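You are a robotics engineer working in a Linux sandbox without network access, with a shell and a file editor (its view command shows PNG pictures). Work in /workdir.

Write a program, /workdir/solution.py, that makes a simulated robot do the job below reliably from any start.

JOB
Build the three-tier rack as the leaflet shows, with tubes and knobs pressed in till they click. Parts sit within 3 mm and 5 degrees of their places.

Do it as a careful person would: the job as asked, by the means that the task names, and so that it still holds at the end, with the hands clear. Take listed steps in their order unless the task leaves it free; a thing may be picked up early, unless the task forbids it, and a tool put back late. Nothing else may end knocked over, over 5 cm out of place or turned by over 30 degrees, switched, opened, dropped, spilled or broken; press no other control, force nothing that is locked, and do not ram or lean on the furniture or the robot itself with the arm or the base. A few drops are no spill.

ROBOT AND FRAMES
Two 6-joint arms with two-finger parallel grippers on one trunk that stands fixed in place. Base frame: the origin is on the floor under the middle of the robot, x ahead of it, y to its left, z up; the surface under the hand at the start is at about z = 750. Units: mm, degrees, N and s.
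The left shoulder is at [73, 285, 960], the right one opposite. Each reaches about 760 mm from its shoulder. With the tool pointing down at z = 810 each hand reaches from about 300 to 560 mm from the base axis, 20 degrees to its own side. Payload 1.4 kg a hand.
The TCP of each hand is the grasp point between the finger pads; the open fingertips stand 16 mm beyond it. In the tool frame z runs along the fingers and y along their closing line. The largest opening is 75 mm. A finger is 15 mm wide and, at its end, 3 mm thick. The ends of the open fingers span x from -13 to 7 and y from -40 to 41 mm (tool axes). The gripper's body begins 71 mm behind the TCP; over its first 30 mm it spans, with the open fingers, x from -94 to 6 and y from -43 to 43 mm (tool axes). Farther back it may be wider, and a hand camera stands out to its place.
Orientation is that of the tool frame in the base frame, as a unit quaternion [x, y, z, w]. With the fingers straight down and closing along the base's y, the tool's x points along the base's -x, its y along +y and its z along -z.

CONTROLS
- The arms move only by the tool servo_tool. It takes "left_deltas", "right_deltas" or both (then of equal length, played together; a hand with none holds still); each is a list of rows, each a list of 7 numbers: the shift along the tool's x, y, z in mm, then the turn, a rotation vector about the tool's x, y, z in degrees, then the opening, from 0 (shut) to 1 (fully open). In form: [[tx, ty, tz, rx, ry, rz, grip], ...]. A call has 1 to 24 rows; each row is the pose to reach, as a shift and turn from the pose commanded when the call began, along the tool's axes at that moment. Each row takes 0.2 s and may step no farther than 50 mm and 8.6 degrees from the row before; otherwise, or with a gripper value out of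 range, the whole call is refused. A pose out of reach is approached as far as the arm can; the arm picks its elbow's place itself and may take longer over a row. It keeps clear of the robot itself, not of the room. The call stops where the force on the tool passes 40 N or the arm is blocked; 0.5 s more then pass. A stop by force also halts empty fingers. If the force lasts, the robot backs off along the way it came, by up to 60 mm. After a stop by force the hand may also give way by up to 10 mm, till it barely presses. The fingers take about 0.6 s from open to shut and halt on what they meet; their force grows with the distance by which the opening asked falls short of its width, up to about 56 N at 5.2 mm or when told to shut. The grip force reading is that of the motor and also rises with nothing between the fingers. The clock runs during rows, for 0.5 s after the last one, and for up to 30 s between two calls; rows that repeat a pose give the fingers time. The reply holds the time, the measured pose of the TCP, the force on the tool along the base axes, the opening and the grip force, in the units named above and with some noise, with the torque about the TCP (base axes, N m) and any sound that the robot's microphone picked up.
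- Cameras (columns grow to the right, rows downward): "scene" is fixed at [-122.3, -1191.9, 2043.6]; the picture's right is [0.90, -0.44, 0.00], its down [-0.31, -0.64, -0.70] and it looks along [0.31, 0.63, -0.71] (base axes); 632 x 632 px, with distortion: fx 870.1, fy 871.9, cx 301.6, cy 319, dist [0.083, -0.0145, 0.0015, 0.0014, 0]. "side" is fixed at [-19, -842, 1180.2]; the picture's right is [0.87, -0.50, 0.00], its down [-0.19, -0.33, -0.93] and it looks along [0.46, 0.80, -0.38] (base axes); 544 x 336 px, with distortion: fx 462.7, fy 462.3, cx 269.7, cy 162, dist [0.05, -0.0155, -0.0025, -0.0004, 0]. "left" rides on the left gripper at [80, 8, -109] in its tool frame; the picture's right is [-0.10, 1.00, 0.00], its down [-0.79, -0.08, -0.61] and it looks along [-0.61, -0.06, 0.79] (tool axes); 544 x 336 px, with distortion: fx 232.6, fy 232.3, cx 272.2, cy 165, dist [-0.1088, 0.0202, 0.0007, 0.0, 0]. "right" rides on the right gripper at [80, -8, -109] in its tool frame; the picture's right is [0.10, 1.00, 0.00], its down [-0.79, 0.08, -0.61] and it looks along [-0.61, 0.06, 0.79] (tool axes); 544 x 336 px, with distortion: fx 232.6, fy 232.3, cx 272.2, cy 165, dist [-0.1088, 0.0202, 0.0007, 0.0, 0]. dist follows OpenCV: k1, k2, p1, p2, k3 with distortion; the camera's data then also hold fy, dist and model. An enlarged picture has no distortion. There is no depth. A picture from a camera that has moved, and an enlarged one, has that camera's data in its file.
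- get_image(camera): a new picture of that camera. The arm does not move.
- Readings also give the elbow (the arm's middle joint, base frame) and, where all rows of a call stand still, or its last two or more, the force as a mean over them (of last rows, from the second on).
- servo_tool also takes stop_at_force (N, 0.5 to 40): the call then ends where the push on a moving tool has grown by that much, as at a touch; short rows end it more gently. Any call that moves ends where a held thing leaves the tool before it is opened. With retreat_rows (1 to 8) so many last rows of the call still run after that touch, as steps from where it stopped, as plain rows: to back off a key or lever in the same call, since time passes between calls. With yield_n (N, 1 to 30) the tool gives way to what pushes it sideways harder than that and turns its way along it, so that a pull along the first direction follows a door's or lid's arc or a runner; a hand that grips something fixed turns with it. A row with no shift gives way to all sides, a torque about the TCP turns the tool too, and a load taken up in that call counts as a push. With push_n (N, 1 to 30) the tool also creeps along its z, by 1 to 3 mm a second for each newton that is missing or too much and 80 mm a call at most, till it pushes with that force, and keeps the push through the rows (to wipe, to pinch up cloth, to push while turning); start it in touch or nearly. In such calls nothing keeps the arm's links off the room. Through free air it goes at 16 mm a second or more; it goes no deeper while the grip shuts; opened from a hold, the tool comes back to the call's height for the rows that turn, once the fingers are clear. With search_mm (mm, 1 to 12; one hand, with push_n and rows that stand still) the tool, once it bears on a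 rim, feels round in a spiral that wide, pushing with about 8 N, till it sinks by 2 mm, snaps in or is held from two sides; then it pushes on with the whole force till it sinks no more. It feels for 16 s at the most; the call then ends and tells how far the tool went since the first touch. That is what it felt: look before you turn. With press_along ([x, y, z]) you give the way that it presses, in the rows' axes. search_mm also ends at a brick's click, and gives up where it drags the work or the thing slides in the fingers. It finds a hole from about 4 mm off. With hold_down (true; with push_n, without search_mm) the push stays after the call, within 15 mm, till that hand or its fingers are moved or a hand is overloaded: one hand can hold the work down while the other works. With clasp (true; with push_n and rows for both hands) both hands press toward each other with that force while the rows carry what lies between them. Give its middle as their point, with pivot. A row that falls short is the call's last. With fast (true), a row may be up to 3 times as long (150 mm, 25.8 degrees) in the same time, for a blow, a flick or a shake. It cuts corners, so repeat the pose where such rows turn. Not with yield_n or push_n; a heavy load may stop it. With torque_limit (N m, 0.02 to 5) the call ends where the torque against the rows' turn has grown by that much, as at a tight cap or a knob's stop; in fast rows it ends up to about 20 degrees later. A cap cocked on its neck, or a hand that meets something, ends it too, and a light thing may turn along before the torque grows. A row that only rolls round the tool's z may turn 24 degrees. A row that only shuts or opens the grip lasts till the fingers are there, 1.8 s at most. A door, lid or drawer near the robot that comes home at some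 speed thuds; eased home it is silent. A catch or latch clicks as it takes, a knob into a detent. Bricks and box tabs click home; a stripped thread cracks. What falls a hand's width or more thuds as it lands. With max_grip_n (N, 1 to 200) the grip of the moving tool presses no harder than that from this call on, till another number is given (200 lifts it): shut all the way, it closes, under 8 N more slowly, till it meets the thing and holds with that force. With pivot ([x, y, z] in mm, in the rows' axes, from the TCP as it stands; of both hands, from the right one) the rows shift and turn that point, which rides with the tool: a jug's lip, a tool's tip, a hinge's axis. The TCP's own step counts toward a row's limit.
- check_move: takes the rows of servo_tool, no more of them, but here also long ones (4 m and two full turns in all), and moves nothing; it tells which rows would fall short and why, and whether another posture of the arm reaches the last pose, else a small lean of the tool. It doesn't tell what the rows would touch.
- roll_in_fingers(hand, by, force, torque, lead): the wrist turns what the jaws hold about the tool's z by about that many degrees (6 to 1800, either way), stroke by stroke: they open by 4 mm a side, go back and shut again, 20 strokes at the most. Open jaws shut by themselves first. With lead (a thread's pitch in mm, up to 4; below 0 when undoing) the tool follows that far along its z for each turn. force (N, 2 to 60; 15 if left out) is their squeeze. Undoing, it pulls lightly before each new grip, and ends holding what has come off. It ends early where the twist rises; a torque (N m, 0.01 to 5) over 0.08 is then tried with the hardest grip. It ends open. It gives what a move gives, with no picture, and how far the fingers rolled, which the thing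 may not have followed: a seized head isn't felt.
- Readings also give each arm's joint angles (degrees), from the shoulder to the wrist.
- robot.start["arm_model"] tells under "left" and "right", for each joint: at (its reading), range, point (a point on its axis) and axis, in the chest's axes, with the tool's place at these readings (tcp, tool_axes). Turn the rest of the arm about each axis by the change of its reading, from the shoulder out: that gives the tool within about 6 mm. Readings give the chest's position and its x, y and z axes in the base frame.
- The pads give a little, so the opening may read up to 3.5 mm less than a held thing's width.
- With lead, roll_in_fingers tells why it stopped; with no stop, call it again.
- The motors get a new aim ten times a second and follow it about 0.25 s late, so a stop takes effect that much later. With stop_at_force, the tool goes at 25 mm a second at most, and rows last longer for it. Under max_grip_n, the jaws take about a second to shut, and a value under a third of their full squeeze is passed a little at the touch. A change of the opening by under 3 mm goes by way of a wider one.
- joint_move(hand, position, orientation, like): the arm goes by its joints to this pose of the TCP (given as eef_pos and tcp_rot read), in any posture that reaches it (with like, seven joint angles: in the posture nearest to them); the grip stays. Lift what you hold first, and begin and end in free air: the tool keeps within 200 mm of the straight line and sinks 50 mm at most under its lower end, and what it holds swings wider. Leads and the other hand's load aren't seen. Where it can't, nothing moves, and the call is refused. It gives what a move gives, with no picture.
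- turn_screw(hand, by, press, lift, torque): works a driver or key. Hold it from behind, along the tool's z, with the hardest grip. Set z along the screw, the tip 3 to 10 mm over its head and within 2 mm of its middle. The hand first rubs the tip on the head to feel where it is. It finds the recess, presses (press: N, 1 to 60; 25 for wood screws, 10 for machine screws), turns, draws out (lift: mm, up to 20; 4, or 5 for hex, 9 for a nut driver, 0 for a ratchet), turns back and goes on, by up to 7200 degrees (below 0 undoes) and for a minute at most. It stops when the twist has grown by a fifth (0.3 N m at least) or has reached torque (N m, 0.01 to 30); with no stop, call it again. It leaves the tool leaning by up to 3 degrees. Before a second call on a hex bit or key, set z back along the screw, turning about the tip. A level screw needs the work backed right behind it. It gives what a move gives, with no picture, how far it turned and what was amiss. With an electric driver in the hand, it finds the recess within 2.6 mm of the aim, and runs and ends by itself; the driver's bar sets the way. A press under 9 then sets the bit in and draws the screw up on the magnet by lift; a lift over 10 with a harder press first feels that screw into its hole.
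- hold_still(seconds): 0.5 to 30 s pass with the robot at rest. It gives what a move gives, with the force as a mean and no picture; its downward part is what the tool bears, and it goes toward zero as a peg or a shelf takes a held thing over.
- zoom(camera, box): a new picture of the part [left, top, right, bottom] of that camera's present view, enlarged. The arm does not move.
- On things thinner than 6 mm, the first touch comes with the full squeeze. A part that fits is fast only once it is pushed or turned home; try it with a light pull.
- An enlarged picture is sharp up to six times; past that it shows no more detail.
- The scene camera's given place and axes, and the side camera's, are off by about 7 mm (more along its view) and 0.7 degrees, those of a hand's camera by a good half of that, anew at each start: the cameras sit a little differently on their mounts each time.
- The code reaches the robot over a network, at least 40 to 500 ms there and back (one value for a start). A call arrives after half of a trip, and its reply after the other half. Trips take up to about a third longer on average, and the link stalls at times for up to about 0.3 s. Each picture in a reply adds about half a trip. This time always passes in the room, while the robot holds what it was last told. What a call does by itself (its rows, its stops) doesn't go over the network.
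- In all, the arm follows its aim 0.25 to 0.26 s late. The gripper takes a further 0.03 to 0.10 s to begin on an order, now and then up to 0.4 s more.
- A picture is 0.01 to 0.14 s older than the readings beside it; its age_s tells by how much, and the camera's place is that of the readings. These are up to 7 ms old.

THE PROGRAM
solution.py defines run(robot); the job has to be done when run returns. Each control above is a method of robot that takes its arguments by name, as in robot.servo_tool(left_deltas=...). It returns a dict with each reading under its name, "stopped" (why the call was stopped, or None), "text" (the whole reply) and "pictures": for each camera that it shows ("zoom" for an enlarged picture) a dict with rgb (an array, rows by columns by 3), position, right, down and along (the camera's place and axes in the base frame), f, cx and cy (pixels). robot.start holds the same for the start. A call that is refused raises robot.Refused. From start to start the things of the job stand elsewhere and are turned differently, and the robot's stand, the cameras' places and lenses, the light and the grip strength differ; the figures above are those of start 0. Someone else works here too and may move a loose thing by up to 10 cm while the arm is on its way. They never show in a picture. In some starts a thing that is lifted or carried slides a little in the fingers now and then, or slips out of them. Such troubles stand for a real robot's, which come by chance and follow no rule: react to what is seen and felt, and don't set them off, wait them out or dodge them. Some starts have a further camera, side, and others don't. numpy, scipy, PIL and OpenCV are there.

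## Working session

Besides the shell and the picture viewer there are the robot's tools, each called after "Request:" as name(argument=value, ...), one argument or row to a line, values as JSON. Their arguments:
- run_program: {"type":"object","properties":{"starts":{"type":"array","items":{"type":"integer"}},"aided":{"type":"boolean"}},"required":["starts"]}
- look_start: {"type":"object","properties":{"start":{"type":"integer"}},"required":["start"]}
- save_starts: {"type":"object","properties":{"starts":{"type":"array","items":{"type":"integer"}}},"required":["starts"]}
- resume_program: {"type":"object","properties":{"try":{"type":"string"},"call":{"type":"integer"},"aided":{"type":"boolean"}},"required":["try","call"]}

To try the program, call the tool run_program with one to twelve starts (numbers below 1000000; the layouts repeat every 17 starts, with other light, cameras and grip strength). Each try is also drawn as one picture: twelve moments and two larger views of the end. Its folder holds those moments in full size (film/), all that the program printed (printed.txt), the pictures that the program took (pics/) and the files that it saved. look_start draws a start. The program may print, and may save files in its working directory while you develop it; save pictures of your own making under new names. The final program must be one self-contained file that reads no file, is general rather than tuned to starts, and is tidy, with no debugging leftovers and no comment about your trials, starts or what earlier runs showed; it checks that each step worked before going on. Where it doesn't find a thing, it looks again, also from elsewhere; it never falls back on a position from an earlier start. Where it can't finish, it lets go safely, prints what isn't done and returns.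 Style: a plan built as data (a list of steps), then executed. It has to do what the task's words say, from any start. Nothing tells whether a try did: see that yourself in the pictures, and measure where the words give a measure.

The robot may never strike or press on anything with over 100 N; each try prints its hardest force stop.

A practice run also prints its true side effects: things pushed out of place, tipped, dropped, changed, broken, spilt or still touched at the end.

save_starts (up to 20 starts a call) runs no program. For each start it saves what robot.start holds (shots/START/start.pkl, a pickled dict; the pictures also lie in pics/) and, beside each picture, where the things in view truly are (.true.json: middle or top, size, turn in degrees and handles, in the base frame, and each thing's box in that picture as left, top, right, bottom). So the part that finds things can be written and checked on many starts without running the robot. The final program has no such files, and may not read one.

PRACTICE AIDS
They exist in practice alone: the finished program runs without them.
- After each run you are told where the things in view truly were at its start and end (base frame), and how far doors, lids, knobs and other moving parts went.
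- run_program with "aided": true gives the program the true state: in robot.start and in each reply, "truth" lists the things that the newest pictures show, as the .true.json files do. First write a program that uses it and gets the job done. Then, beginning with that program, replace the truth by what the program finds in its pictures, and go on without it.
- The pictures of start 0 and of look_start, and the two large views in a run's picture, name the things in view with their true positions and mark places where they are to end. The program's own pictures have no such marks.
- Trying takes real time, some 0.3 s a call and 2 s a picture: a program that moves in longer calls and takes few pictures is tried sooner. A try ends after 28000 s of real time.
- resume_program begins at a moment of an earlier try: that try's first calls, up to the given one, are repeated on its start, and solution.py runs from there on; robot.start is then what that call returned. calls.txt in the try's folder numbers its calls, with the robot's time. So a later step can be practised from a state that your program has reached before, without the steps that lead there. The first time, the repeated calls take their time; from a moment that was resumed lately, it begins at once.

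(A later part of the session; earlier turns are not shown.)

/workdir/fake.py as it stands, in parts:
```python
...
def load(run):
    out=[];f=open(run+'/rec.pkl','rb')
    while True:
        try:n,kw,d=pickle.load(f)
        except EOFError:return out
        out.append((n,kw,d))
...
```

```bash
cd /workdir && cat src/g_bench.py src/h_job.py src/z_dev.py fake.py mont.py
```

```text
# ---------------------------------------------------------------- the bench: what stands where, and looking for it

LOOSE_DRIFT = spread(2, 2, 1, 0.3, 0.3, 1.2)
RACK_DRIFT = spread(1.5, 1.5, 0.4, 0.15, 0.15, 0.8)
HELD_DRIFT = spread(1.5, 0.3, 1.5, 0.5, 1.2, 0.5)
SEATED_DOUBT = spread(0.4, 0.4, 0.4, 0.3, 0.3, 0.3)
SURVEY = [(45, 250, 985, -3), (45, 420, 985, 18), (-5, 420, 985, 18), (-10, 250, 985, -3)]   # inward, out, height, lean
PARKED = (-15, 240, 1000, 25)
GOOD_FIT = 0.42


class Part(Node):
    def __init__(self, kind, pose):
        super().__init__(pose, spread(7, 7, 5, kind.wobble, kind.wobble, 5), LOOSE_DRIFT)
        self.kind, self.shape = kind, kind.shape
        self.seat, self.failed_grasps = None, []

    def upright(self):
        return self.world()[2, 2] > 0.9

    def middle(self):
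        return apply(self.world(), self.shape.middle)

    def corners(self, margin=0.0):
        corners = self.shape.bounds.corners
        return apply(self.world(), corners + margin * np.sign(corners - self.shape.middle))

    def bottom(self):
        return apply(self.world(), self.shape.corners)[:, 2].min()

    @property
    def sunk_to(self):
        """A tube that stands loose has its stub hidden in the block."""
        return self.pose[2, 3] - 1 if self.kind is TUBE and self.parent is None and self.upright() else -math.inf


def grid(xs, ys, cell, heights):
    return np.array(np.meshgrid(np.arange(*xs, cell), np.arange(*ys, cell), heights), float).reshape(3, -1).T


class Bench:
    def __init__(self, robot):
        self.arms = [Arm(robot, "left"), Arm(robot, "right")]
        self.parts, self.fixtures, self.overviews = [], np.zeros((0, 3)), []
        self.floor = TABLE + 115    # nothing is known below this till the bench has been surveyed

    def other(self, arm):
        return self.arms[arm is self.arms[0]]

    def room(self, without=(), bystander=None, floor=None):
        clouds = [apply(p.world(), p.shape.cloud) for p in self.parts if p not in without]
        spheres = bystander and np.vstack(arm_spheres(bystander.side, bystander.q))
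        return Room(np.vstack([self.fixtures, *clouds]), self.floor if floor is None else floor, spheres)

    # ---- getting about

    def travel(self, arm, goal):
        """Go to a posture by a clear way; the other arm is sent aside if it is in the way."""
        arm.forget_look()
        load = arm.held and (arm.held.shape, arm.held.pose)
        opening = arm.opening if arm.held else max(arm.opening, arm.grip)
        for last_try in (False, True):
            room = self.room([arm.held], self.other(arm))
            in_the_way = Room(room.cloud[:0], 0, room.bystander).clearance(arm, goal, opening, load) < 10
            way = None if in_the_way and not last_try else room.route(arm, goal, opening, load)
            if way:
                return arm.follow(way, 30 if arm.held else 42)
            if last_try or norm(goal - posture(arm.side, *PARKED)) < 1:
                raise Trouble(f"there is no clear way for the {arm.name} hand")
            self.park(self.other(arm))

    def park(self, arm):
        goal = posture(arm.side, *PARKED)
        if np.abs(goal - arm.aim).max() > 1:
            self.travel(arm, goal)

    # ---- looking

    def view(self, arm, points=None):
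        picture = arm.photograph(points)
        grippers = arm.solids()[:5] + self.other(arm).solids()
        view = View(picture, arm.hand, arm.mount, grippers, None if points is None else arm.cast)
        if points is None and arm.cast is None:
            arm.cast = view.cast
        return view

    def fit(self, views, parts, needed):
        """Fit the parts to the views, searching wider till the needed ones are recognised. Says whether they are."""
        movers = {part.lineage()[-1] if part.seat else part for part in parts}
        for widen, rank in ((1, 0), (1, 1), (12, 0), (12, 1), (12, 2)):
            covs = {node: node.cov for node in movers}
            for node in movers:
                node.cov = node.cov + (widen - 1) * node.drift
            fit = Fit(views, parts, self.parts, rank)
            if all(fit.quality[part] > GOOD_FIT for part in needed):
                return True
            fit.undo()
            for node, cov in covs.items():
                node.cov = cov
        return False

    def discover(self, arm, view, kind, postures, places, count):
        """New parts of a kind in a whole view, each confirmed in an enlarged picture."""
        found = []
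        for _, pose in sightings(view, kind, postures, places, 2 * count + 4):
            part = Part(kind, pose)
            known = [p for p in self.parts + found if p.kind is kind]
            if len(found) == count or any(norm(p.middle() - part.middle()) < min(kind.shape.radius, 30) for p in known):
                continue
            hand = arm.hand.pose, arm.hand.cov
            if Fit([view], [part], self.parts).quality[part] > 0.3 and colour_share(view, part) > 0.4:
                closer = self.view(arm, part.corners(14))
                if (Fit([closer], [part], self.parts).quality[part] > GOOD_FIT and self.plausible(part)
                        and not any(norm(p.middle() - part.middle()) < 12 for p in known)):
                    found.append(part)
            arm.hand.pose, arm.hand.cov = hand
        return found

    def plausible(self, part):
        return -8 < part.bottom() - TABLE < 30 or not all(arm.calibrated for arm in self.arms)

    def missing(self, kind):
        return kind.count - sum(part.kind is kind for part in self.parts)

    def scan(self, arm, kinds, around=None):
        """Take one whole picture and note the parts in it that are still missing."""
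        view = self.view(arm)
        x, y = view.pose()[:2, 3]
        xs, ys = (max(160, x - 450), min(700, x + 450)), (max(-560, y - 450), min(720, y + 450))
        for kind in kinds:
            if self.missing(kind):
                places = grid(xs, ys, kind.cell, [TABLE + 4])
                if around is not None:
                    places = places[norm(places[:, :2] - around[:2]) < 140]
                self.parts += self.discover(arm, view, kind, kind.standing(), places, self.missing(kind))
        view.hand, view.contours = Node(arm.hand.pose, arm.hand.cov), None
        return view

    def search(self, kinds, arms=None, thorough=False):
        """Look from the survey postures till nothing of these kinds is missing."""
        for arm in arms or self.arms:
            for spot in SURVEY:
                if not thorough and not any(self.missing(kind) for kind in kinds):
                    return
                self.travel(arm, posture(arm.side, *spot))
                view = self.scan(arm, kinds)
                if thorough:
                    self.overviews.append(view)
            self.park(arm)

    def locate(self, arm, part):
        """Measure a loose part from where the hand is. If it has gone, look for it round about."""
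        if self.fit([self.view(arm, part.corners(16))], [part], [part]):
            return part
        self.parts.remove(part)
        before = list(self.parts)
        self.scan(arm, [part.kind], part.middle())
        found = [p for p in self.parts if p not in before]
        if not found:
            raise Trouble(f"the {part.kind.name} is not where it was")
        return found[0]

    # ---- calibration

    def calibrate(self):
        """Find each camera's place from its own fingers, and the joints' bias from views of the green tray."""
        for arm in self.arms:
            self.find_mount(arm, self.view(arm))
        self.park(self.arms[1])
        for _ in range(3):
            try:
                return self.find_bias()
            except Trouble as trouble:
                print("Calibrating again:", trouble)
                self.parts = []
        raise Trouble("the arms could not be calibrated")

    def find_mount(self, arm, view):
        fingers = Node(np.eye(4), spread(4, 4, 4, 0.3, 0.3, 0.3), parent=Node(np.eye(4), np.eye(6) * 1e-6))
        fingers.shape, fingers.sunk_to = fingers_shape(arm.opening), -math.inf
        view.hand, view.mount, view.grippers = fingers.parent, arm.nominal_mount, []
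        if Fit([view], [fingers]).quality[fingers] > 0.6:
            arm.mount = inv(fingers.pose) @ arm.nominal_mount

    def varied_postures(self, arm, target, count):
        """Postures as unlike each other as may be, from which the camera sees the target clear of the fingers."""
        heading, sight = bearing(target - arm_base(arm.side)), (arm.mount @ rx(19))[:3, 2]
        choices = []
        for turn, lean, roll, distance in itertools.product((0, -25, 25, -50, 50), (15, 0, 30), (0, -20, 20), (300, 350)):
            axes = pointing(heading + turn, lean) @ rx(roll)
            tool = move(*(target - apply(axes, arm.mount[:3, 3] + distance * sight))) @ axes
            q = inverse(arm.side, tool)
            if strain(q) < 3 and self.room().clearance(arm, q, FULL_OPENING) > ROOMY:
                choices.append(q)
        chosen = choices[:1]
        while len(chosen) < min(count, len(choices)):
            chosen.append(max(choices, key=lambda q: min(norm(q - other) for other in chosen)))
        return chosen[:1] + sorted(chosen[1:], key=lambda q: q[5])

    def find_bias(self):
        self.scan(self.arms[0], [GREEN])
        self.search([GREEN])
        if self.missing(GREEN):
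            raise Trouble("the green tray is nowhere to be seen")
        sights = []
        for arm in self.arms:
            for number, q in enumerate(self.varied_postures(arm, self.parts[0].middle(), 6)):
                self.travel(arm, q)
                if number == 0:
                    self.find_mount(arm, self.view(arm, apply(arm.hand.pose, box((7,), (-55, 55), (-35, 25)))))
                self.parts[0].cov = spread(4, 4, 4, 2, 2, 2)
                tray = self.locate(arm, self.parts[0])
                sights.append((arm, arm.reading, inv(arm.hand.pose) @ tray.pose))
                worst = self.solve_bias(sights, tray)
                if worst > 5:
                    raise Trouble("the views of the green tray disagree")
            self.park(arm)
        if min(sum(a is arm for a, _, _ in sights) for arm in self.arms) < 3:
            raise Trouble("too few views of the green tray")

    def solve_bias(self, sights, tray):
        """Set the biases so that all sights agree on one tray, level on the table. Gives the worst disagreement."""
        posts = [(*post, 0) for post in POSTS]

        def misfits(x):
            pose, result = nudge(tray.pose, x[12:]), []
            for arm, reading, seen in sights:
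                world = forward(arm.side, reading + x[:12].reshape(2, 6)[self.arms.index(arm)]) @ seen
                twin = pose if world[:3, 0] @ pose[:3, 0] > 0 else pose @ rz(180)
                result.append(apply(world, posts) - apply(twin, posts))
            return np.array(result), apply(pose, posts)[:, 2] - TABLE - GREEN.stand

        def residuals(x):
            scatter, heights = misfits(x)
            return np.r_[scatter.ravel() / 1.2, np.arctan(heights / 2) * 5, x[:12] / np.tile(BIAS_DOUBT, 2), x[12:] / 100]

        x = least_squares(residuals, np.r_[self.arms[0].bias, self.arms[1].bias, np.zeros(6)], x_scale="jac").x
        scatter = misfits(x)[0]
        tray.pose = nudge(tray.pose, x[12:])
        for arm, bias in zip(self.arms, x[:12].reshape(2, 6)):
            arm.aim, arm.bias = arm.aim + bias - arm.bias, bias
            arm.calibrated = sum(a is arm for a, _, _ in sights) >= 4
            arm.note(arm.reading)
        return norm(scatter).mean(1).max()

    # ---- the survey

    def survey(self):
        self.search(KINDS, thorough=True)
        self.floor = TABLE + 8
        stands = {TUBE: (box((-82, 24), (-28, 28), (0,)), 0), DIVIDER: (box((-20, 20), (-9, 9), (0,)), 11)}
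        for part in self.parts:
            if part.kind in stands:
                corners, rise = stands[part.kind]
                xs, ys, _ = np.array(corners).T
                top = grid((xs.min(), xs.max() + 1), (ys.min(), ys.max() + 1), 6, [rise]) + part.pose[:3, 3]
                self.fixtures = np.vstack([self.fixtures, top])
        self.fixtures = self.fixtures[np.unique(np.round(self.fixtures[:, :2] / 6), axis=0, return_index=True)[1]]


def run(robot):
    b = Bench(robot)
    b.calibrate()
    b.survey()
    show_parts(b)
    print({k.name: b.missing(k) for k in KINDS if b.missing(k)})
# ================================================================ DEV ONLY
import pickle as _pk, time as _tm, os as _os, traceback as _tb, sys as _sys
np.set_printoptions(precision=1, suppress=True, linewidth=170, sign=' ')
class _D: log=None; n=0; calls=0; t=0; fits=0; truth={}; save=True; pics=[]
def L(*a):
    if _D.log is None:_D.log=open('log.txt','w')
    print(f'[{_D.calls} {_D.t:.0f}s]',*a,file=_D.log,flush=True)
class _Rec:
    def __init__(s,r):s._r=r;s.start=r.start;s.Refused=r.Refused;s._f=open('rec.pkl','wb');s._keep('start',{},r.start)
    def _keep(s,name,kw,rep):
        _D.t=rep.get('time_s',_D.t);d=dict(rep);d.pop('text',None)
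        d['pictures']={k:{**p,'rgb':cv2.imencode('.png',p['rgb'])[1]} for k,p in (rep.get('pictures') or {}).items() if k in('left','right','zoom')}
        _pk.dump((name,kw,d),s._f);s._f.flush()
        for t in rep.get('truth') or []:_D.truth.setdefault(t['name'],[]).append(t)
    def __getattr__(s,name):
        def f(**kw):
            rep=getattr(s._r,name)(**kw);_D.calls+=1;s._keep(name,kw,rep)
            if rep.get('stopped') or rep.get('heard'):L(name,'STOP',rep.get('stopped'),'HEARD',rep.get('heard'))
            return rep
        return f
def draw_fit(f,name):
    ims=[]
    for v in f.views:
        im=(255*(np.clip(v.image[:,:,::-1],0,255)/255)**.6).astype(np.uint8).copy()
        for t in f.traces:
            if t.view is v:
                e=t.rows@f.step;w=t.window(.6);pl,st=t.match(e,w/2)
                for u,ok in zip(t.pixels+t.normals*e[:,None],(abs(pl-e)<w)&(st>.4)):cv2.circle(im,tuple(np.round(u*16).astype(int)),12,(0,255,0) if ok else (0,0,255),-1,cv2.LINE_AA,4)
        ims.append(cv2.resize(im,(544,336)))
    cv2.imwrite(name,np.hstack(ims),[cv2.IMWRITE_JPEG_QUALITY,85])
_Fit=Fit.__init__
def _fit(s,views,parts,scenery=(),rank=0):
    t=_tm.process_time();_Fit(s,views,parts,scenery,rank);_D.fits+=1
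    nm=lambda p:getattr(getattr(p,'kind',None),'name','fingers').split()[0]
    if views[0].lens.distortion is None or nm(parts[0])=='fingers':
        L(f'  fit{_D.fits} r{rank} {_tm.process_time()-t:.2f}s',*[f'{nm(p)} {s.quality[p]:.2f}'+str([f"{a/n:.2f}/{n}" for (v,q),(a,n) in s.shares.items() if q is p]).replace("'","") for p in parts],parts[0].world()[:3,3],f'col {colour_share(views[0],parts[0]):.2f}' if hasattr(parts[0],'kind') else '')
        if _D.save:draw_fit(s,f'f{_D.fits:03d}.jpg')
Fit.__init__=_fit
_sb=Bench.solve_bias
def _solve(s,sights,tray):
    w=_sb(s,sights,tray);L('bias',*[a.bias.round(2).tolist() for a in s.arms],f'worst {w:.2f}',tray.pose[:3,3]);return w
Bench.solve_bias=_solve
def show_parts(b):
    for p in b.parts:
        T=p.world();L('part',p.kind.name,p.middle(),f'yaw {bearing(T[:3,0]):.1f} tilt {angle_between(T[:3,2],UP):.1f} bottom {p.bottom():.1f}')
_run=run
def run(robot):
    t=_tm.process_time()
    try:_run(_Rec(robot))
    except Exception:L(_tb.format_exc());print(_tb.format_exc()[-600:])
    import resource;print(f'calls {_D.calls} sim {_D.t:.0f}s cpu {_tm.process_time()-t:.0f}s mem {resource.getrusage(0).ru_maxrss//1024}')
"""kinematic stand-in / replay for offline tests"""
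import pickle,cv2,numpy as np
def load(run):
    out=[];f=open(run+'/rec.pkl','rb')
    while True:
        try:n,kw,d=pickle.load(f)
        except EOFError:return out
        out.append((n,kw,d))
def dec(d):
    d=dict(d);d['pictures']={k:{**p,'rgb':cv2.imdecode(p['rgb'],-1)} for k,p in d['pictures'].items()};return d
class End(BaseException):pass
class Replay:
    Refused=KeyError
    def __init__(s,run,skip=False):s.rec=load(run);s.start=dec(s.rec[0][2]);s.i=0
    def __getattr__(s,name):
        def f(**kw):
            s.i+=1
            if s.i>=len(s.rec):raise End('end')
            n,k,d=s.rec[s.i]
            if n!=name:raise End(f'diverged at {s.i}: {name} vs {n}')
            return dec(d)
        return f
import sys,cv2,numpy as np,glob,os
# usage: mont.py out cols width files...
out,cols,w=sys.argv[1],int(sys.argv[2]),int(sys.argv[3]);ims=[]
for f in sys.argv[4:]:
    im=cv2.imread(f);im=cv2.resize(im,(w,round(im.shape[0]*w/im.shape[1])),interpolation=cv2.INTER_AREA)
    g=float(os.environ.get('G',1))
    if g!=1: im=(255*(im/255.)**g).astype(np.uint8)
    cv2.putText(im,os.path.basename(f)[:-4],(4,14),0,.45,(0,255,255),1);ims.append(im)
rows=[]
for i in range(0,len(ims),cols):
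    r=ims[i:i+cols];H=max(a.shape[0] for a in r)
    r=[np.pad(a,((0,H-a.shape[0]),(0,0),(0,0))) for a in r];r+=[r[0]*0]*(cols-len(r));rows.append(np.hstack(r))
cv2.imwrite(out,np.vstack(rows))
```

```bash
cd /workdir && ls runs; for s in 12 1; do echo == $s; cat runs/010_start$s/log.txt | cut -c1-170; done; ls runs/010_start12
```

```text
002_start1
003_start13
004_start13
005_start13
006_start12
006_start13
006_start4
007_start13
007_start4
008_start13
009_start13
009_start2
010_start0
010_start1
010_start12
010_start5
== 12
[1 0s]   fit1 r0 0.02s fingers 0.95[0.97/132] [-1.9 -0.2  4. ] 
[2 0s]   fit2 r0 0.01s fingers 0.59[0.60/132] [ 3.8 -2.  -0.6] 
[6 4s]   fit4 r0 0.11s green 0.59[0.59/455] [ 300.9  112.8  800.6] col 0.82
[9 10s]   fit5 r0 0.01s fingers 0.94[0.97/118] [-2.1 -0.1  4.8] 
[10 10s]   fit6 r0 0.06s green 0.52[0.52/515] [ 301.6  113.2  798.5] col 0.89
[10 10s] bias [0.0, 0.03, 0.06, -1.16, 2.95, -0.81] [-0.0, -0.0, -0.0, -0.0, -0.0, -0.0] worst 0.30 [ 311.4  125.7  796. ]
[12 14s]   fit7 r0 0.08s green 0.66[0.67/522] [ 311.2  126.9  796.4] col 0.81
[12 14s] bias [0.0, 0.26, -0.09, -0.94, 3.23, -0.19] [-0.0, -0.0, 0.0, 0.0, -0.0, 0.0] worst 1.30 [ 310.7  128.1  796. ]
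[14 17s]   fit8 r0 0.11s green 0.61[0.61/560] [ 310.6  128.   796.2] col 0.80
[14 17s] bias [-0.0, 0.17, 0.03, -1.05, 3.16, -0.13] [0.0, -0.0, 0.0, 0.0, 0.0, -0.0] worst 1.36 [ 310.7  127.8  796. ]
[16 20s]   fit9 r0 0.09s green 0.54[0.54/562] [ 311.1  128.1  795.9] col 0.75
[16 20s] bias [-0.0, 0.11, 0.04, -1.03, 3.22, -0.02] [-0.0, 0.0, 0.0, 0.0, -0.0, 0.0] worst 1.37 [ 310.6  128.1  796. ]
[18 24s]   fit10 r0 0.03s green 0.55[0.55/565] [ 311.8  128.8  796.2] col 0.81
[18 24s] bias [-0.0, 0.13, 0.0, -0.93, 3.3, -0.14] [0.0, 0.0, -0.0, -0.0, 0.0, -0.0] worst 1.43 [ 310.6  128.8  796. ]
[20 27s]   fit11 r0 0.02s green 0.43[0.43/537] [ 309.5  130.3  796.5] col 0.94
[20 27s] bias [0.0, 0.04, 0.09, -1.07, 3.44, 0.49] [0.0, -0.0, -0.0, -0.0, -0.0, 0.0] worst 1.86 [ 311.1  129.5  796. ]
[23 34s]   fit12 r0 0.02s fingers 0.96[1.00/112] [ 6.  -3.4 -6.1] 
[24 34s]   fit13 r0 0.07s green 0.48[0.48/525] [ 309.5  129.1  796.2] col 0.82
[24 34s] bias [0.51, 0.02, 0.11, -1.07, 3.44, 0.36] [-1.09, 0.06, -0.03, -0.99, -2.16, -2.01] worst 1.85 [ 309.5  127.3  796. ]
[26 38s]   fit14 r0 0.07s green 0.69[0.69/548] [ 310.7  125.2  797.7] col 0.82
[26 38s] bias [1.55, -0.0, 0.14, -1.11, 3.41, 0.56] [-0.24, -0.41, 0.82, -1.04, -0.93, -0.35] worst 2.63 [ 306.3  122.6  796. ]
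[28 41s]   fit15 r0 0.08s green 0.64[0.64/553] [ 307.   122.7  795.4] col 0.87
[28 41s] bias [1.06, 0.02, 0.11, -1.1, 3.41, 0.83] [-0.21, -0.2, 0.53, -1.23, -1.05, -1.12] worst 3.09 [ 307.7  124.7  796. ]
[30 44s]   fit16 r0 0.13s green 0.72[0.73/525] [ 308.   124.1  796.5] col 0.91
[30 44s] bias [1.02, 0.03, 0.1, -1.09, 3.41, 0.93] [-0.19, -0.05, 0.36, -1.15, -1.1, -1.18] worst 3.49 [ 307.8  124.8  796. ]
[32 48s]   fit17 r0 0.03s green 0.63[0.63/529] [ 308.8  122.2  796.5] col 0.88
[32 48s] bias [0.91, 0.05, 0.08, -1.08, 3.4, 1.09] [-0.18, 0.02, 0.36, -1.31, -1.21, -1.46] worst 4.12 [ 308.   125.2  796. ]
[34 51s]   fit18 r0 0.03s green 0.66[0.66/541] [ 308.2  122.8  798.4] col 0.85
[34 51s] bias [0.64, 0.09, 0.04, -1.05, 3.41, 1.13] [-0.26, -0.02, 0.71, -1.94, -1.39, -1.78] worst 4.82 [ 308.9  126.5  796. ]
[38 59s]   fit32 r0 0.03s cup 0.66[0.67/230] [ 473.9  232.9  743.1] col 0.95
[39 59s]   fit34 r0 0.02s divider 0.73[0.76/90] [300.1 -80.5 753.9] col 0.93
[40 59s]   fit42 r0 0.02s tube 0.46[0.48/93] [ 252.1  112.7  765. ] col 0.00
[41 59s]   fit44 r0 0.01s tube 0.44[0.46/100] [ 592.7  144.4  782.9] col 0.42
[42 59s]   fit55 r0 0.02s tube 0.42[0.43/100] [ 627.5  140.9  773.2] col 0.47
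[43 59s]   fit58 r0 0.02s tube 0.42[0.43/100] [ 633.1  139.1  769.4] col 0.45
[44 59s]   fit60 r0 0.02s knob 0.79[0.84/68] [434.7 -27.9 771.4] col 0.98
[45 59s]   fit64 r0 0.02s knob 0.30[0.32/70] [ 167.3 -267.3  764.1] col 0.42
[46 59s]   fit66 r0 0.01s knob 0.46[0.50/46] [ 164.2  110.9  760.8] col 0.96
[47 59s]   fit69 r0 0.02s knob 0.43[0.46/52] [ 164.4   57.2  764.1] col 0.62
[48 59s]   fit71 r0 0.01s knob 0.28[0.30/70] [ 167.2 -251.7  768. ] col 0.42
[49 59s]   fit74 r0 0.01s knob 0.56[0.61/45] [ 164.8  137.3  766.3] col 0.73
[52 70s]   fit77 r0 0.03s cream 0.34[0.34/537] [ 654.5   88.   784.6] col 0.56
[53 70s]   fit79 r0 0.03s cream 0.39[0.39/508] [ 654.3   90.3  783.3] col 0.63
[54 70s]   fit81 r0 0.02s cream 0.36[0.36/344] [ 675.1  162.5  782.6] col 0.52
[55 70s]   fit91 r0 0.02s divider 0.78[0.80/139] [ 301.7 -149.4  759.6] col 0.95
[56 70s]   fit93 r0 0.02s divider 0.77[0.80/147] [ 302.3 -219.4  760.4] col 0.94
[57 70s]   fit95 r0 0.02s tube 0.83[0.86/100] [460.4 -62.7 774.6] col 0.95
[58 70s]   fit97 r0 0.02s tube 0.71[0.74/100] [ 517.6 -231.1  774.4] col 0.86
[59 70s]   fit99 r0 0.02s tube 0.64[0.67/101] [ 518.4 -176.8  773.2] col 0.92
[60 70s]   fit101 r0 0.02s tube 0.51[0.54/100] [ 471.  -244.8  775.3] col 0.88
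[61 70s]   fit103 r0 0.02s tube 0.72[0.75/101] [ 462.7 -121.1  772.3] col 0.91
[62 70s]   fit105 r0 0.02s tube 0.75[0.78/100] [ 463.8 -177.8  772. ] col 0.89
[65 82s]   fit107 r0 0.04s pink 0.55[0.55/367] [ 497.   416.4  795.7] col 0.98
[68 87s]   fit115 r0 0.03s cream 0.63[0.63/531] [ 354.1  421.1  796.2] col 0.77
[78 108s] part green tray [ 308.8  126.5  773. ] yaw 131.9 tilt 0.2 bottom 749.6
[78 108s] part cup [ 477.   229.7  767. ] yaw -56.5 tilt 2.1 bottom 742.1
[78 108s] part divider [300.3 -80.7 776.9] yaw 90.1 tilt 0.8 bottom 753.4
[78 108s] part tube [ 252.4  112.7  802. ] yaw -0.2 tilt 0.5 bottom 752.0
[78 108s] part tube [ 594.   144.1  819.8] yaw -0.4 tilt 2.1 bottom 769.7
[78 108s] part knob [434.7 -27.8 773.9] yaw -0.1 tilt 1.2 bottom 758.2
[78 108s] part knob [ 164.2  110.9  763.3] yaw -0.7 tilt 1.2 bottom 747.7
[78 108s] part knob [ 164.5   57.2  766.6] yaw -0.0 tilt 1.0 bottom 751.0
[78 108s] part knob [ 164.8  137.3  768.8] yaw -0.2 tilt 0.7 bottom 753.2
[78 108s] part divider [ 301.8 -149.1  782.6] yaw 90.4 tilt 0.8 bottom 759.4
[78 108s] part divider [ 302.4 -218.8  783.4] yaw 90.2 tilt 1.5 bottom 760.0
[78 108s] part tube [460.1 -62.  811.6] yaw -0.0 tilt 1.1 bottom 761.5
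[78 108s] part tube [ 517.6 -230.6  811.4] yaw 0.2 tilt 0.8 bottom 761.4
[78 108s] part tube [ 518.6 -176.4  810.2] yaw 0.1 tilt 0.7 bottom 760.2
[78 108s] part tube [ 471.5 -245.2  812.3] yaw -0.0 tilt 1.0 bottom 762.2
[78 108s] part tube [ 463.  -120.8  809.2] yaw 0.0 tilt 0.7 bottom 759.2
[78 108s] part tube [ 464.  -177.6  809. ] yaw 0.2 tilt 0.5 bottom 758.9
[78 108s] part pink tray [ 496.8  416.6  776.7] yaw 88.5 tilt 0.9 bottom 756.1
[78 108s] part cream tray [ 353.9  421.3  777.2] yaw 88.3 tilt 0.9 bottom 756.7
== 1
[1 0s]   fit1 r0 0.01s fingers 0.95[0.98/132] [ 2.9  1.3 -5.8] 
[2 0s]   fit2 r0 0.01s fingers 0.59[0.61/132] [ 2.2 -0.6 -1.7] 
[6 4s]   fit4 r0 0.07s green 0.65[0.66/540] [ 444.4   84.5  800.7] col 0.87
[9 8s]   fit5 r0 0.01s fingers 0.96[1.00/118] [ 2.8  1.5 -5.7] 
[10 8s]   fit6 r0 0.07s green 0.70[0.70/559] [ 444.5   85.4  801. ] col 0.91
[10 8s] bias [0.0, 0.27, 0.24, 1.92, -0.51, 0.12] [0.0, 0.0, 0.0, -0.0, -0.0, -0.0] worst 0.07 [ 433.2   95.7  796. ]
[12 12s]   fit7 r0 0.08s green 0.74[0.75/527] [ 432.3   96.   795.6] col 0.91
[12 12s] bias [-0.0, 0.18, 0.36, 1.91, -0.59, 2.23] [0.0, 0.0, -0.0, -0.0, 0.0, -0.0] worst 0.62 [ 431.8   95.2  796. ]
[14 14s]   fit8 r0 0.06s green 0.75[0.75/536] [ 431.5   95.   796.4] col 0.88
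[14 14s] bias [-0.0, -0.1, 0.7, 1.98, -0.37, 2.4] [-0.0, 0.0, 0.0, -0.0, -0.0, 0.0] worst 1.97 [ 429.9   95.8  796. ]
[16 17s]   fit9 r0 0.09s green 0.74[0.75/551] [ 429.7   95.8  796.5] col 0.85
[16 17s] bias [-0.0, -0.19, 0.9, 1.9, -0.49, 2.26] [0.0, -0.0, 0.0, 0.0, 0.0, -0.0] worst 1.93 [ 429.1   95.2  796. ]
[18 20s]   fit10 r0 0.03s green 0.63[0.63/542] [ 429.1   98.3  796.1] col 0.93
[18 20s] bias [-0.0, -0.0, 0.68, 1.92, -0.48, 2.6] [0.0, -0.0, 0.0, -0.0, 0.0, 0.0] worst 2.69 [ 429.9   95.5  796. ]
[20 23s]   fit11 r0 0.04s green 0.65[0.66/534] [ 428.4   94.8  797. ] col 0.93
[20 23s] bias [0.0, -0.14, 0.88, 1.84, -0.45, 2.92] [-0.0, -0.0, 0.0, 0.0, -0.0, 0.0] worst 2.90 [ 429.2   95.6  796. ]
[23 30s]   fit12 r0 0.01s fingers 0.96[1.00/111] [ 4.4 -2.1 -6.9] 
[24 30s]   fit13 r0 0.12s green 0.38[0.38/550] [ 429.7   96.2  795.8] col 0.93
[24 30s]   fit14 r1 0.07s green 0.27[0.28/520] [ 431.1   97.   794.4] col 0.93
[24 30s]   fit15 r0 0.07s green 0.37[0.37/548] [ 430.6   96.9  795.8] col 0.93
[24 30s]   fit16 r1 0.06s green 0.28[0.29/515] [ 432.8   98.7  793.7] col 0.93
[24 30s]   fit17 r2 0.06s green 0.32[0.32/564] [ 433.5   90.5  794.6] col 0.94
[26 30s]   fit19 r0 0.08s green 0.33[0.33/541] [ 444.4   92.8  799.2] col 0.95
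[28 30s]   fit26 r0 0.03s green 0.73[0.74/447] [ 428.5   98.8  792.8] col 0.86
[31 40s]   fit27 r0 0.02s fingers 0.95[0.98/118] [ 2.8  1.5 -5.8] 
[32 40s]   fit28 r0 0.04s green 0.68[0.68/558] [ 429.2   94.8  795. ] col 0.91
[32 40s] bias [-0.0, 0.26, 0.24, 1.99, -0.63, 0.2] [-0.0, 0.0, -0.0, -0.0, -0.0, 0.0] worst 0.07 [ 431.2   92.7  796. ]
[34 43s]   fit29 r0 0.08s green 0.77[0.77/527] [ 430.5   93.5  796.5] col 0.90
[34 43s] bias [0.0, 0.01, 0.46, 2.42, -0.22, 1.62] [0.0, -0.0, -0.0, -0.0, 0.0, -0.0] worst 0.63 [ 428.5   96.5  796. ]
[36 46s]   fit30 r0 0.06s green 0.77[0.77/534] [ 428.6   95.9  795.8] col 0.91
[36 46s] bias [0.0, 0.05, 0.38, 2.39, -0.12, 2.0] [-0.0, 0.0, 0.0, 0.0, 0.0, 0.0] worst 1.05 [ 429.1   96.3  796. ]
[38 48s]   fit31 r0 0.06s green 0.77[0.77/539] [ 429.1   96.2  796.7] col 0.61
[38 48s] bias [-0.0, 0.18, 0.39, 2.19, -0.25, 1.84] [0.0, 0.0, 0.0, -0.0, -0.0, 0.0] worst 1.25 [ 429.5   95.3  796. ]
[40 53s]   fit32 r0 0.03s green 0.65[0.65/525] [ 429.7   98.6  796.9] col 0.92
[40 53s] bias [-0.0, 0.06, 0.65, 1.79, -0.18, 2.68] [-0.0, 0.0, 0.0, -0.0, 0.0, -0.0] worst 2.78 [ 430.9   95.9  796. ]
[42 55s]   fit33 r0 0.03s green 0.63[0.64/533] [ 430.3   95.2  797.8] col 0.96
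[42 55s] bias [-0.0, -0.07, 0.89, 1.68, -0.36, 2.69] [-0.0, -0.0, -0.0, -0.0, -0.0, -0.0] worst 2.92 [ 429.8   95.1  796. ]
[45 62s]   fit34 r0 0.02s fingers 0.96[1.00/118] [ 4.4 -2.1 -7. ] 
[46 62s]   fit35 r0 0.09s green 0.35[0.36/554] [ 429.5   95.4  795.8] col 0.91
[46 62s]   fit36 r1 0.08s green 0.26[0.27/555] [ 429.6   93.6  795.6] col 0.92
[46 62s]   fit37 r0 0.09s green 0.35[0.35/555] [ 429.4   95.9  795.8] col 0.91
[46 62s]   fit38 r1 0.08s green 0.25[0.25/555] [ 429.8   91.8  795.2] col 0.93
[46 62s]   fit39 r2 0.11s green 0.33[0.33/553] [ 434.1   93.2  794.8] col 0.95
[48 62s]   fit41 r0 0.09s green 0.61[0.62/536] [ 441.8   95.   797.2] col 0.96
[48 62s] bias [-1.43, -0.06, 0.88, 1.67, -0.35, 2.86] [0.62, 0.02, 0.3, -0.63, -0.9, 1.37] worst 2.84 [ 435.   104.3  796. ]
[50 68s]   fit42 r0 0.10s green 0.66[0.66/524] [ 435.2  105.5  794.7] col 0.95
[50 68s] bias [-1.76, -0.06, 0.88, 1.68, -0.34, 3.21] [-0.3, -0.04, 0.42, -0.95, -2.7, -0.14] worst 2.77 [ 436.1  106.5  796. ]
[52 70s]   fit43 r0 0.09s green 0.66[0.67/542] [ 436.8  107.6  794.6] col 0.96
[52 70s] bias [-2.42, -0.05, 0.87, 1.68, -0.32, 2.81] [-0.08, 0.29, -0.07, -1.32, -2.69, -0.06] worst 2.86 [ 438.3  111.   796. ]
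[54 73s]   fit44 r0 0.09s green 0.58[0.59/554] [ 438.8  111.5  795.2] col 0.94
[54 73s] bias [-2.57, -0.05, 0.87, 1.68, -0.31, 2.66] [0.04, 0.24, -0.03, -1.49, -2.57, 0.06] worst 2.89 [ 438.9  112.1  796. ]
[56 76s]   fit45 r0 0.04s green 0.58[0.59/534] [ 439.   111.5  796. ] col 0.96
[56 76s] bias [-2.59, -0.05, 0.86, 1.68, -0.31, 2.67] [0.06, 0.29, -0.11, -1.45, -2.56, 0.03] worst 2.89 [ 438.9  112.2  796. ]
[58 78s]   fit46 r0 0.05s green 0.63[0.63/536] [ 438.9  111.7  795.8] col 0.95
[58 78s] bias [-2.59, -0.03, 0.84, 1.71, -0.31, 2.6] [0.12, 0.26, -0.05, -1.52, -2.5, 0.15] worst 2.90 [ 438.9  112.3  796. ]
[62 86s]   fit50 r0 0.04s cream 0.40[0.41/303] [ 384.6  361.2  792.5] col 0.49
[63 86s]   fit55 r0 0.02s cup 0.79[0.80/226] [ 229.4   53.6  748.4] col 0.86
[64 86s]   fit57 r0 0.02s divider 0.80[0.84/87] [299.6 -79.6 753.6] col 0.94
[65 86s]   fit61 r0 0.01s divider 0.26[0.27/112] [ 347.5 -136.9  749.2] col 0.48
[66 86s]   fit63 r0 0.01s tube 0.88[0.93/63] [453.  -53.8 776. ] col 0.78
[67 86s]   fit72 r0 0.02s tube 0.47[0.49/98] [ 313.1  255.3  777.6] col 0.70
[68 86s]   fit76 r0 0.01s tube 0.54[0.56/100] [ 596.3  219.8  770.4] col 0.37
[69 86s]   fit81 r0 0.01s tube 0.51[0.53/99] [ 333.8  263.3  781.2] col 0.62
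[70 86s]   fit83 r0 0.02s tube 0.52[0.55/57] [499.4 -46.9 760.7] col 0.61
[71 86s]   fit85 r0 0.02s tube 0.82[0.87/55] [459.4 -59.4 776.8] col 0.82
[72 86s]   fit87 r0 0.01s knob 0.36[0.39/51] [ 152.    57.2  767.3] col 0.01
[73 86s]   fit89 r0 0.01s knob 0.43[0.45/68] [ 166.7 -177.9  772.3] col 0.71
[74 86s]   fit93 r0 0.01s knob 0.45[0.47/70] [ 168.  -216.2  778. ] col 0.51
[75 86s]   fit95 r0 0.01s knob 0.53[0.56/66] [165.  -74.4 781. ] col 0.45
[76 86s]   fit97 r0 0.02s knob 0.41[0.43/69] [ 164.7 -117.3  771.9] col 0.50
[77 86s]   fit99 r0 0.02s knob 0.39[0.41/70] [ 167.9 -227.   770.7] col 0.54
[78 86s]   fit101 r0 0.01s knob 0.47[0.58/18] [ 632.9  223.9  762.2] col 0.21
[81 97s]   fit103 r0 0.04s cream 0.39[0.39/534] [ 667.2   31.7  785. ] col 0.55
[82 97s]   fit107 r0 0.04s cream 0.33[0.33/504] [ 628.    38.   785.3] col 0.46
[83 97s]   fit109 r0 0.04s cream 0.35[0.35/530] [ 636.9   88.9  802.4] col 0.33
[84 97s]   fit118 r0 0.02s divider 0.83[0.85/139] [ 304.9 -216.7  763. ] col 0.93
[85 97s]   fit120 r0 0.01s divider 0.90[0.92/138] [ 303.1 -146.5  762.1] col 0.93
[86 97s]   fit122 r0 0.02s tube 0.80[0.83/100] [ 523.9 -227.2  774.2] col 0.57
[87 97s]   fit124 r0 0.02s tube 0.88[0.91/100] [ 469.5 -230.4  772.9] col 0.60
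[88 97s]   fit126 r0 0.01s tube 0.59[0.61/95] [ 528.5 -119.9  777.2] col 0.58
[91 105s]   fit128 r0 0.05s pink 0.62[0.62/553] [ 568.   477.9  791.7] col 0.97
[92 105s]   fit131 r0 0.05s cream 0.25[0.26/554] [ 651.9   36.5  789.5] col 0.35
[93 105s]   fit134 r0 0.03s cream 0.28[0.28/489] [ 596.8   14.7  791. ] col 0.41
[96 111s]   fit144 r0 0.05s cream 0.67[0.67/536] [ 310.6  367.6  794.5] col 0.90
[97 111s]   fit146 r0 0.05s cup 0.78[0.80/237] [ 295.7  618.4  745.7] col 0.89
[107 129s] part green tray [ 438.9  112.2  773. ] yaw 15.6 tilt 0.1 bottom 749.8
[107 129s] part cup [ 230.9   57.1  772.4] yaw 69.1 tilt 0.7 bottom 748.0
[107 129s] part divider [300.  -79.7 776.6] yaw 90.8 tilt 1.2 bottom 752.7
[107 129s] part tube [453.8 -53.8 813. ] yaw 0.1 tilt 1.3 bottom 762.9
[107 129s] part tube [ 313.9  253.3  814.5] yaw 0.3 tilt 3.3 bottom 764.3
[107 129s] part tube [ 595.4  218.5  807.3] yaw -0.3 tilt 2.4 bottom 757.2
[107 129s] part tube [ 333.7  264.8  818.2] yaw 0.5 tilt 2.2 bottom 768.0
[107 129s] part tube [499.7 -46.8 797.7] yaw -0.5 tilt 0.6 bottom 747.6
[107 129s] part knob [ 166.6 -177.9  774.8] yaw 0.1 tilt 3.2 bottom 759.1
[107 129s] part knob [ 168.  -216.2  780.5] yaw 0.0 tilt 0.5 bottom 765.0
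[107 129s] part knob [164.9 -74.5 783.5] yaw 1.1 tilt 2.9 bottom 767.8
[107 129s] part knob [ 632.9  223.9  764.7] yaw 0.0 tilt 0.3 bottom 749.1
[107 129s] part divider [ 305.  -216.   785.9] yaw 91.6 tilt 1.6 bottom 762.7
[107 129s] part divider [ 303.2 -146.   785.1] yaw 91.5 tilt 1.2 bottom 761.9
[107 129s] part tube [ 524.1 -227.   811.2] yaw -0.2 tilt 0.5 bottom 761.2
[107 129s] part tube [ 469.9 -230.5  809.9] yaw 0.1 tilt 0.7 bottom 759.8
[107 129s] part tube [ 529.2 -120.   814.2] yaw 1.6 tilt 1.2 bottom 764.1
[107 129s] part pink tray [ 566.8  478.   772.7] yaw 175.9 tilt 3.7 bottom 747.5
[107 129s] part cream tray [ 310.5  367.6  775.5] yaw 133.1 tilt 0.2 bottom 756.1
[107 129s] part cup [ 296.9  614.5  769.7] yaw -76.3 tilt 0.6 bottom 745.5
calls.txt
f001.jpg
f002.jpg
f004.jpg
f005.jpg
f006.jpg
f007.jpg
f008.jpg
f009.jpg
f010.jpg
f011.jpg
f012.jpg
f013.jpg
f014.jpg
f015.jpg
f016.jpg
f017.jpg
f018.jpg
f032.jpg
f034.jpg
f042.jpg
f044.jpg
f055.jpg
f058.jpg
f060.jpg
f064.jpg
f066.jpg
f069.jpg
f071.jpg
f074.jpg
f077.jpg
f079.jpg
f081.jpg
f091.jpg
f093.jpg
f095.jpg
f097.jpg
f099.jpg
f101.jpg
f103.jpg
f105.jpg
f107.jpg
f115.jpg
film
film.png
log.txt
pics
printed.txt
rec.pkl
solution.py
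```

```bash
cd /workdir && ls shots/12 shots/12/pics; python3 -c "
import json
for t in json.load(open('shots/12/pics/000_scene.true.json')) if isinstance(json.load(open('shots/12/pics/000_scene.true.json')),list) else [json.load(open('shots/12/pics/000_scene.true.json'))]: print(str(t)[:4000])
" | cut -c1-260 | head -40; head -c 1500 /tmp/all.txt
```

```text
shots/12:
pics
start.pkl

shots/12/pics:
000_left.json
000_left.png
000_left.true.json
000_right.json
000_right.png
000_right.true.json
000_scene.json
000_scene.png
000_scene.true.json
000_side.json
000_side.png
000_side.true.json
{'time_s': 0.0, 'things': [{'name': 'green bottom tray', 'centre': [305.0, 123.0, 773.0], 'size': [194.0, 110.0, 46.0], 'yaw': -49.0, 'tilt': 0, 'foot_top_z': [750.0, 796.0], 'box': [213, 246, 317, 374]}, {'name': 'pink middle tray', 'centre': [493.0, 409.0, 7
== start 0 ['scene', 'right', 'left', 'side'] L [273.5, 8.2, 982.9] R [317.8, -303.6, 1012.6] chest [0.1, -0.0, 960.1]
    scene [ -122.3 -1191.9  2043.6] [ 0.306   0.6322 -0.7118] 870.1 (632, 632, 3)
    side [ -19.  -842.  1180.2] [ 0.4631  0.8024 -0.3764] 462.7 (336, 544, 3)
    left 232.6 (336, 544, 3) [-0.1088  0.0202  0.0007  0.      0.    ]
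       cream top tray [400.0, 215.0, 777.0] [194.0, 110.0, 38.0] -90.0 0 [758.0, 796.0] {}
       green bottom tray [500.0, -53.0, 773.0] [194.0, 110.0, 46.0] -179.0 0 [750.0, 796.0] {}
       hanging cup [313.0, -79.0, 774.0] [48.0, 46.0, 48.0] 114.0 0 [750.0, 798.0] {}
       hanging cup [353.0, 70.0, 774.0] [48.0, 46.0, 48.0] -169.0 0 [750.0, 798.0] {}
       pink middle tray [564.0, 156.0, 777.0] [194.0, 110.0, 38.0] -84.0 0 [758.0, 796.0] {}
       rack tube [505.0, -434.0, 808.0] [14.0, 14.0, 101.0] 90.0 0 [758.0, 859.0] {}
       rack tube [505.0, -378.0, 808.0] [14.0, 14.0, 101.0] 90.0 0 [758.0, 859.0] {}
       rack tube [505.0, -322.0, 808.0] [14.0, 14.0, 101.0] 90.0 0 [758.0, 859.0] {}
       rack tube [505.0, -266.0, 808.0] [14.0, 14.0, 101.0] 90.0 0 [758.0, 859.0] {}
       rack tube [560.0, -434.0, 808.0] [14.0, 14.0, 101.0] 90.0 0 [758.0, 859.0] {}
       rack tube [560.0, -378.0, 808.0] [14.0, 14.0, 101.0] 90.0 0 [758.0, 859.0] {}
       rack tube [560.0, -322.0, 808.0] [14.0, 14.0, 101.0] 90.0 0 [758.0, 859.0] {}
       rack tube [560.0, -266.0, 808.0] [14.0, 14.0, 101.0] 90.0 0 [758.0, 859.0] {}
       tray divider
```

```bash
cd /workdir && cat > tr.py <<'E'
import json,sys
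def truth(s):
    return json.load(open(f'/workdir/shots/{s%17}/pics/000_scene.true.json'))['things']
if __name__=='__main__':
    for s in sys.argv[1:]:
        print('==',s)
        for t in truth(int(s)): print(t['name'],t['centre'],t['yaw'],t['tilt'],t['foot_top_z'])
E
python3 tr.py 12 1; G=1 python3 mont.py v/m.png 4 400 runs/010_start12/f0{06,07,08,09,10,11,13,14,15,16,17,18}.jpg
```

```text
== 12
green bottom tray [305.0, 123.0, 773.0] -49.0 0 [750.0, 796.0]
pink middle tray [493.0, 409.0, 777.0] -92.0 0 [758.0, 796.0]
cream top tray [353.0, 415.0, 777.0] -92.0 0 [758.0, 796.0]
hanging cup [205.0, 453.0, 780.0] -141.0 15 [749.0, 812.0]
hanging cup [470.0, 224.0, 774.0] -57.0 0 [750.0, 798.0]
tray divider [295.0, -80.0, 781.0] -90.0 0 [758.0, 804.0]
tray divider [295.0, -150.0, 781.0] -90.0 0 [758.0, 804.0]
tray divider [295.0, -220.0, 781.0] -90.0 0 [758.0, 804.0]
rack tube [510.0, -66.0, 808.0] 90.0 0 [758.0, 859.0]
rack tube [510.0, -122.0, 808.0] 90.0 0 [758.0, 859.0]
rack tube [510.0, -178.0, 808.0] 90.0 0 [758.0, 859.0]
rack tube [510.0, -234.0, 808.0] 90.0 0 [758.0, 859.0]
rack tube [455.0, -66.0, 808.0] 90.0 0 [758.0, 859.0]
rack tube [455.0, -122.0, 808.0] 90.0 0 [758.0, 859.0]
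rack tube [455.0, -178.0, 808.0] 90.0 0 [758.0, 859.0]
rack tube [455.0, -234.0, 808.0] 90.0 0 [758.0, 859.0]
== 1
green bottom tray [440.0, 100.0, 773.0] 14.0 0 [750.0, 796.0]
pink middle tray [581.0, 456.0, 775.0] 174.0 4 [750.0, 800.0]
cream top tray [326.0, 357.0, 777.0] -49.0 0 [758.0, 796.0]
hanging cup [319.0, 601.0, 774.0] -78.0 0 [750.0, 798.0]
hanging cup [232.0, 54.0, 774.0] 67.0 0 [750.0, 798.0]
tray divider [295.0, -80.0, 781.0] -90.0 0 [758.0, 804.0]
tray divider [295.0, -150.0, 781.0] -90.0 0 [758.0, 804.0]
tray divider [295.0, -220.0, 781.0] -90.0 0 [758.0, 804.0]
rack tube [510.0, -66.0, 808.0] 90.0 0 [758.0, 859.0]
rack tube [510.0, -122.0, 808.0] 90.0 0 [758.0, 859.0]
rack tube [510.0, -178.0, 808.0] 90.0 0 [758.0, 859.0]
rack tube [510.0, -234.0, 808.0] 90.0 0 [758.0, 859.0]
rack tube [455.0, -66.0, 808.0] 90.0 0 [758.0, 859.0]
rack tube [455.0, -122.0, 808.0] 90.0 0 [758.0, 859.0]
rack tube [455.0, -178.0, 808.0] 90.0 0 [758.0, 859.0]
rack tube [455.0, -234.0, 808.0] 90.0 0 [758.0, 859.0]
```

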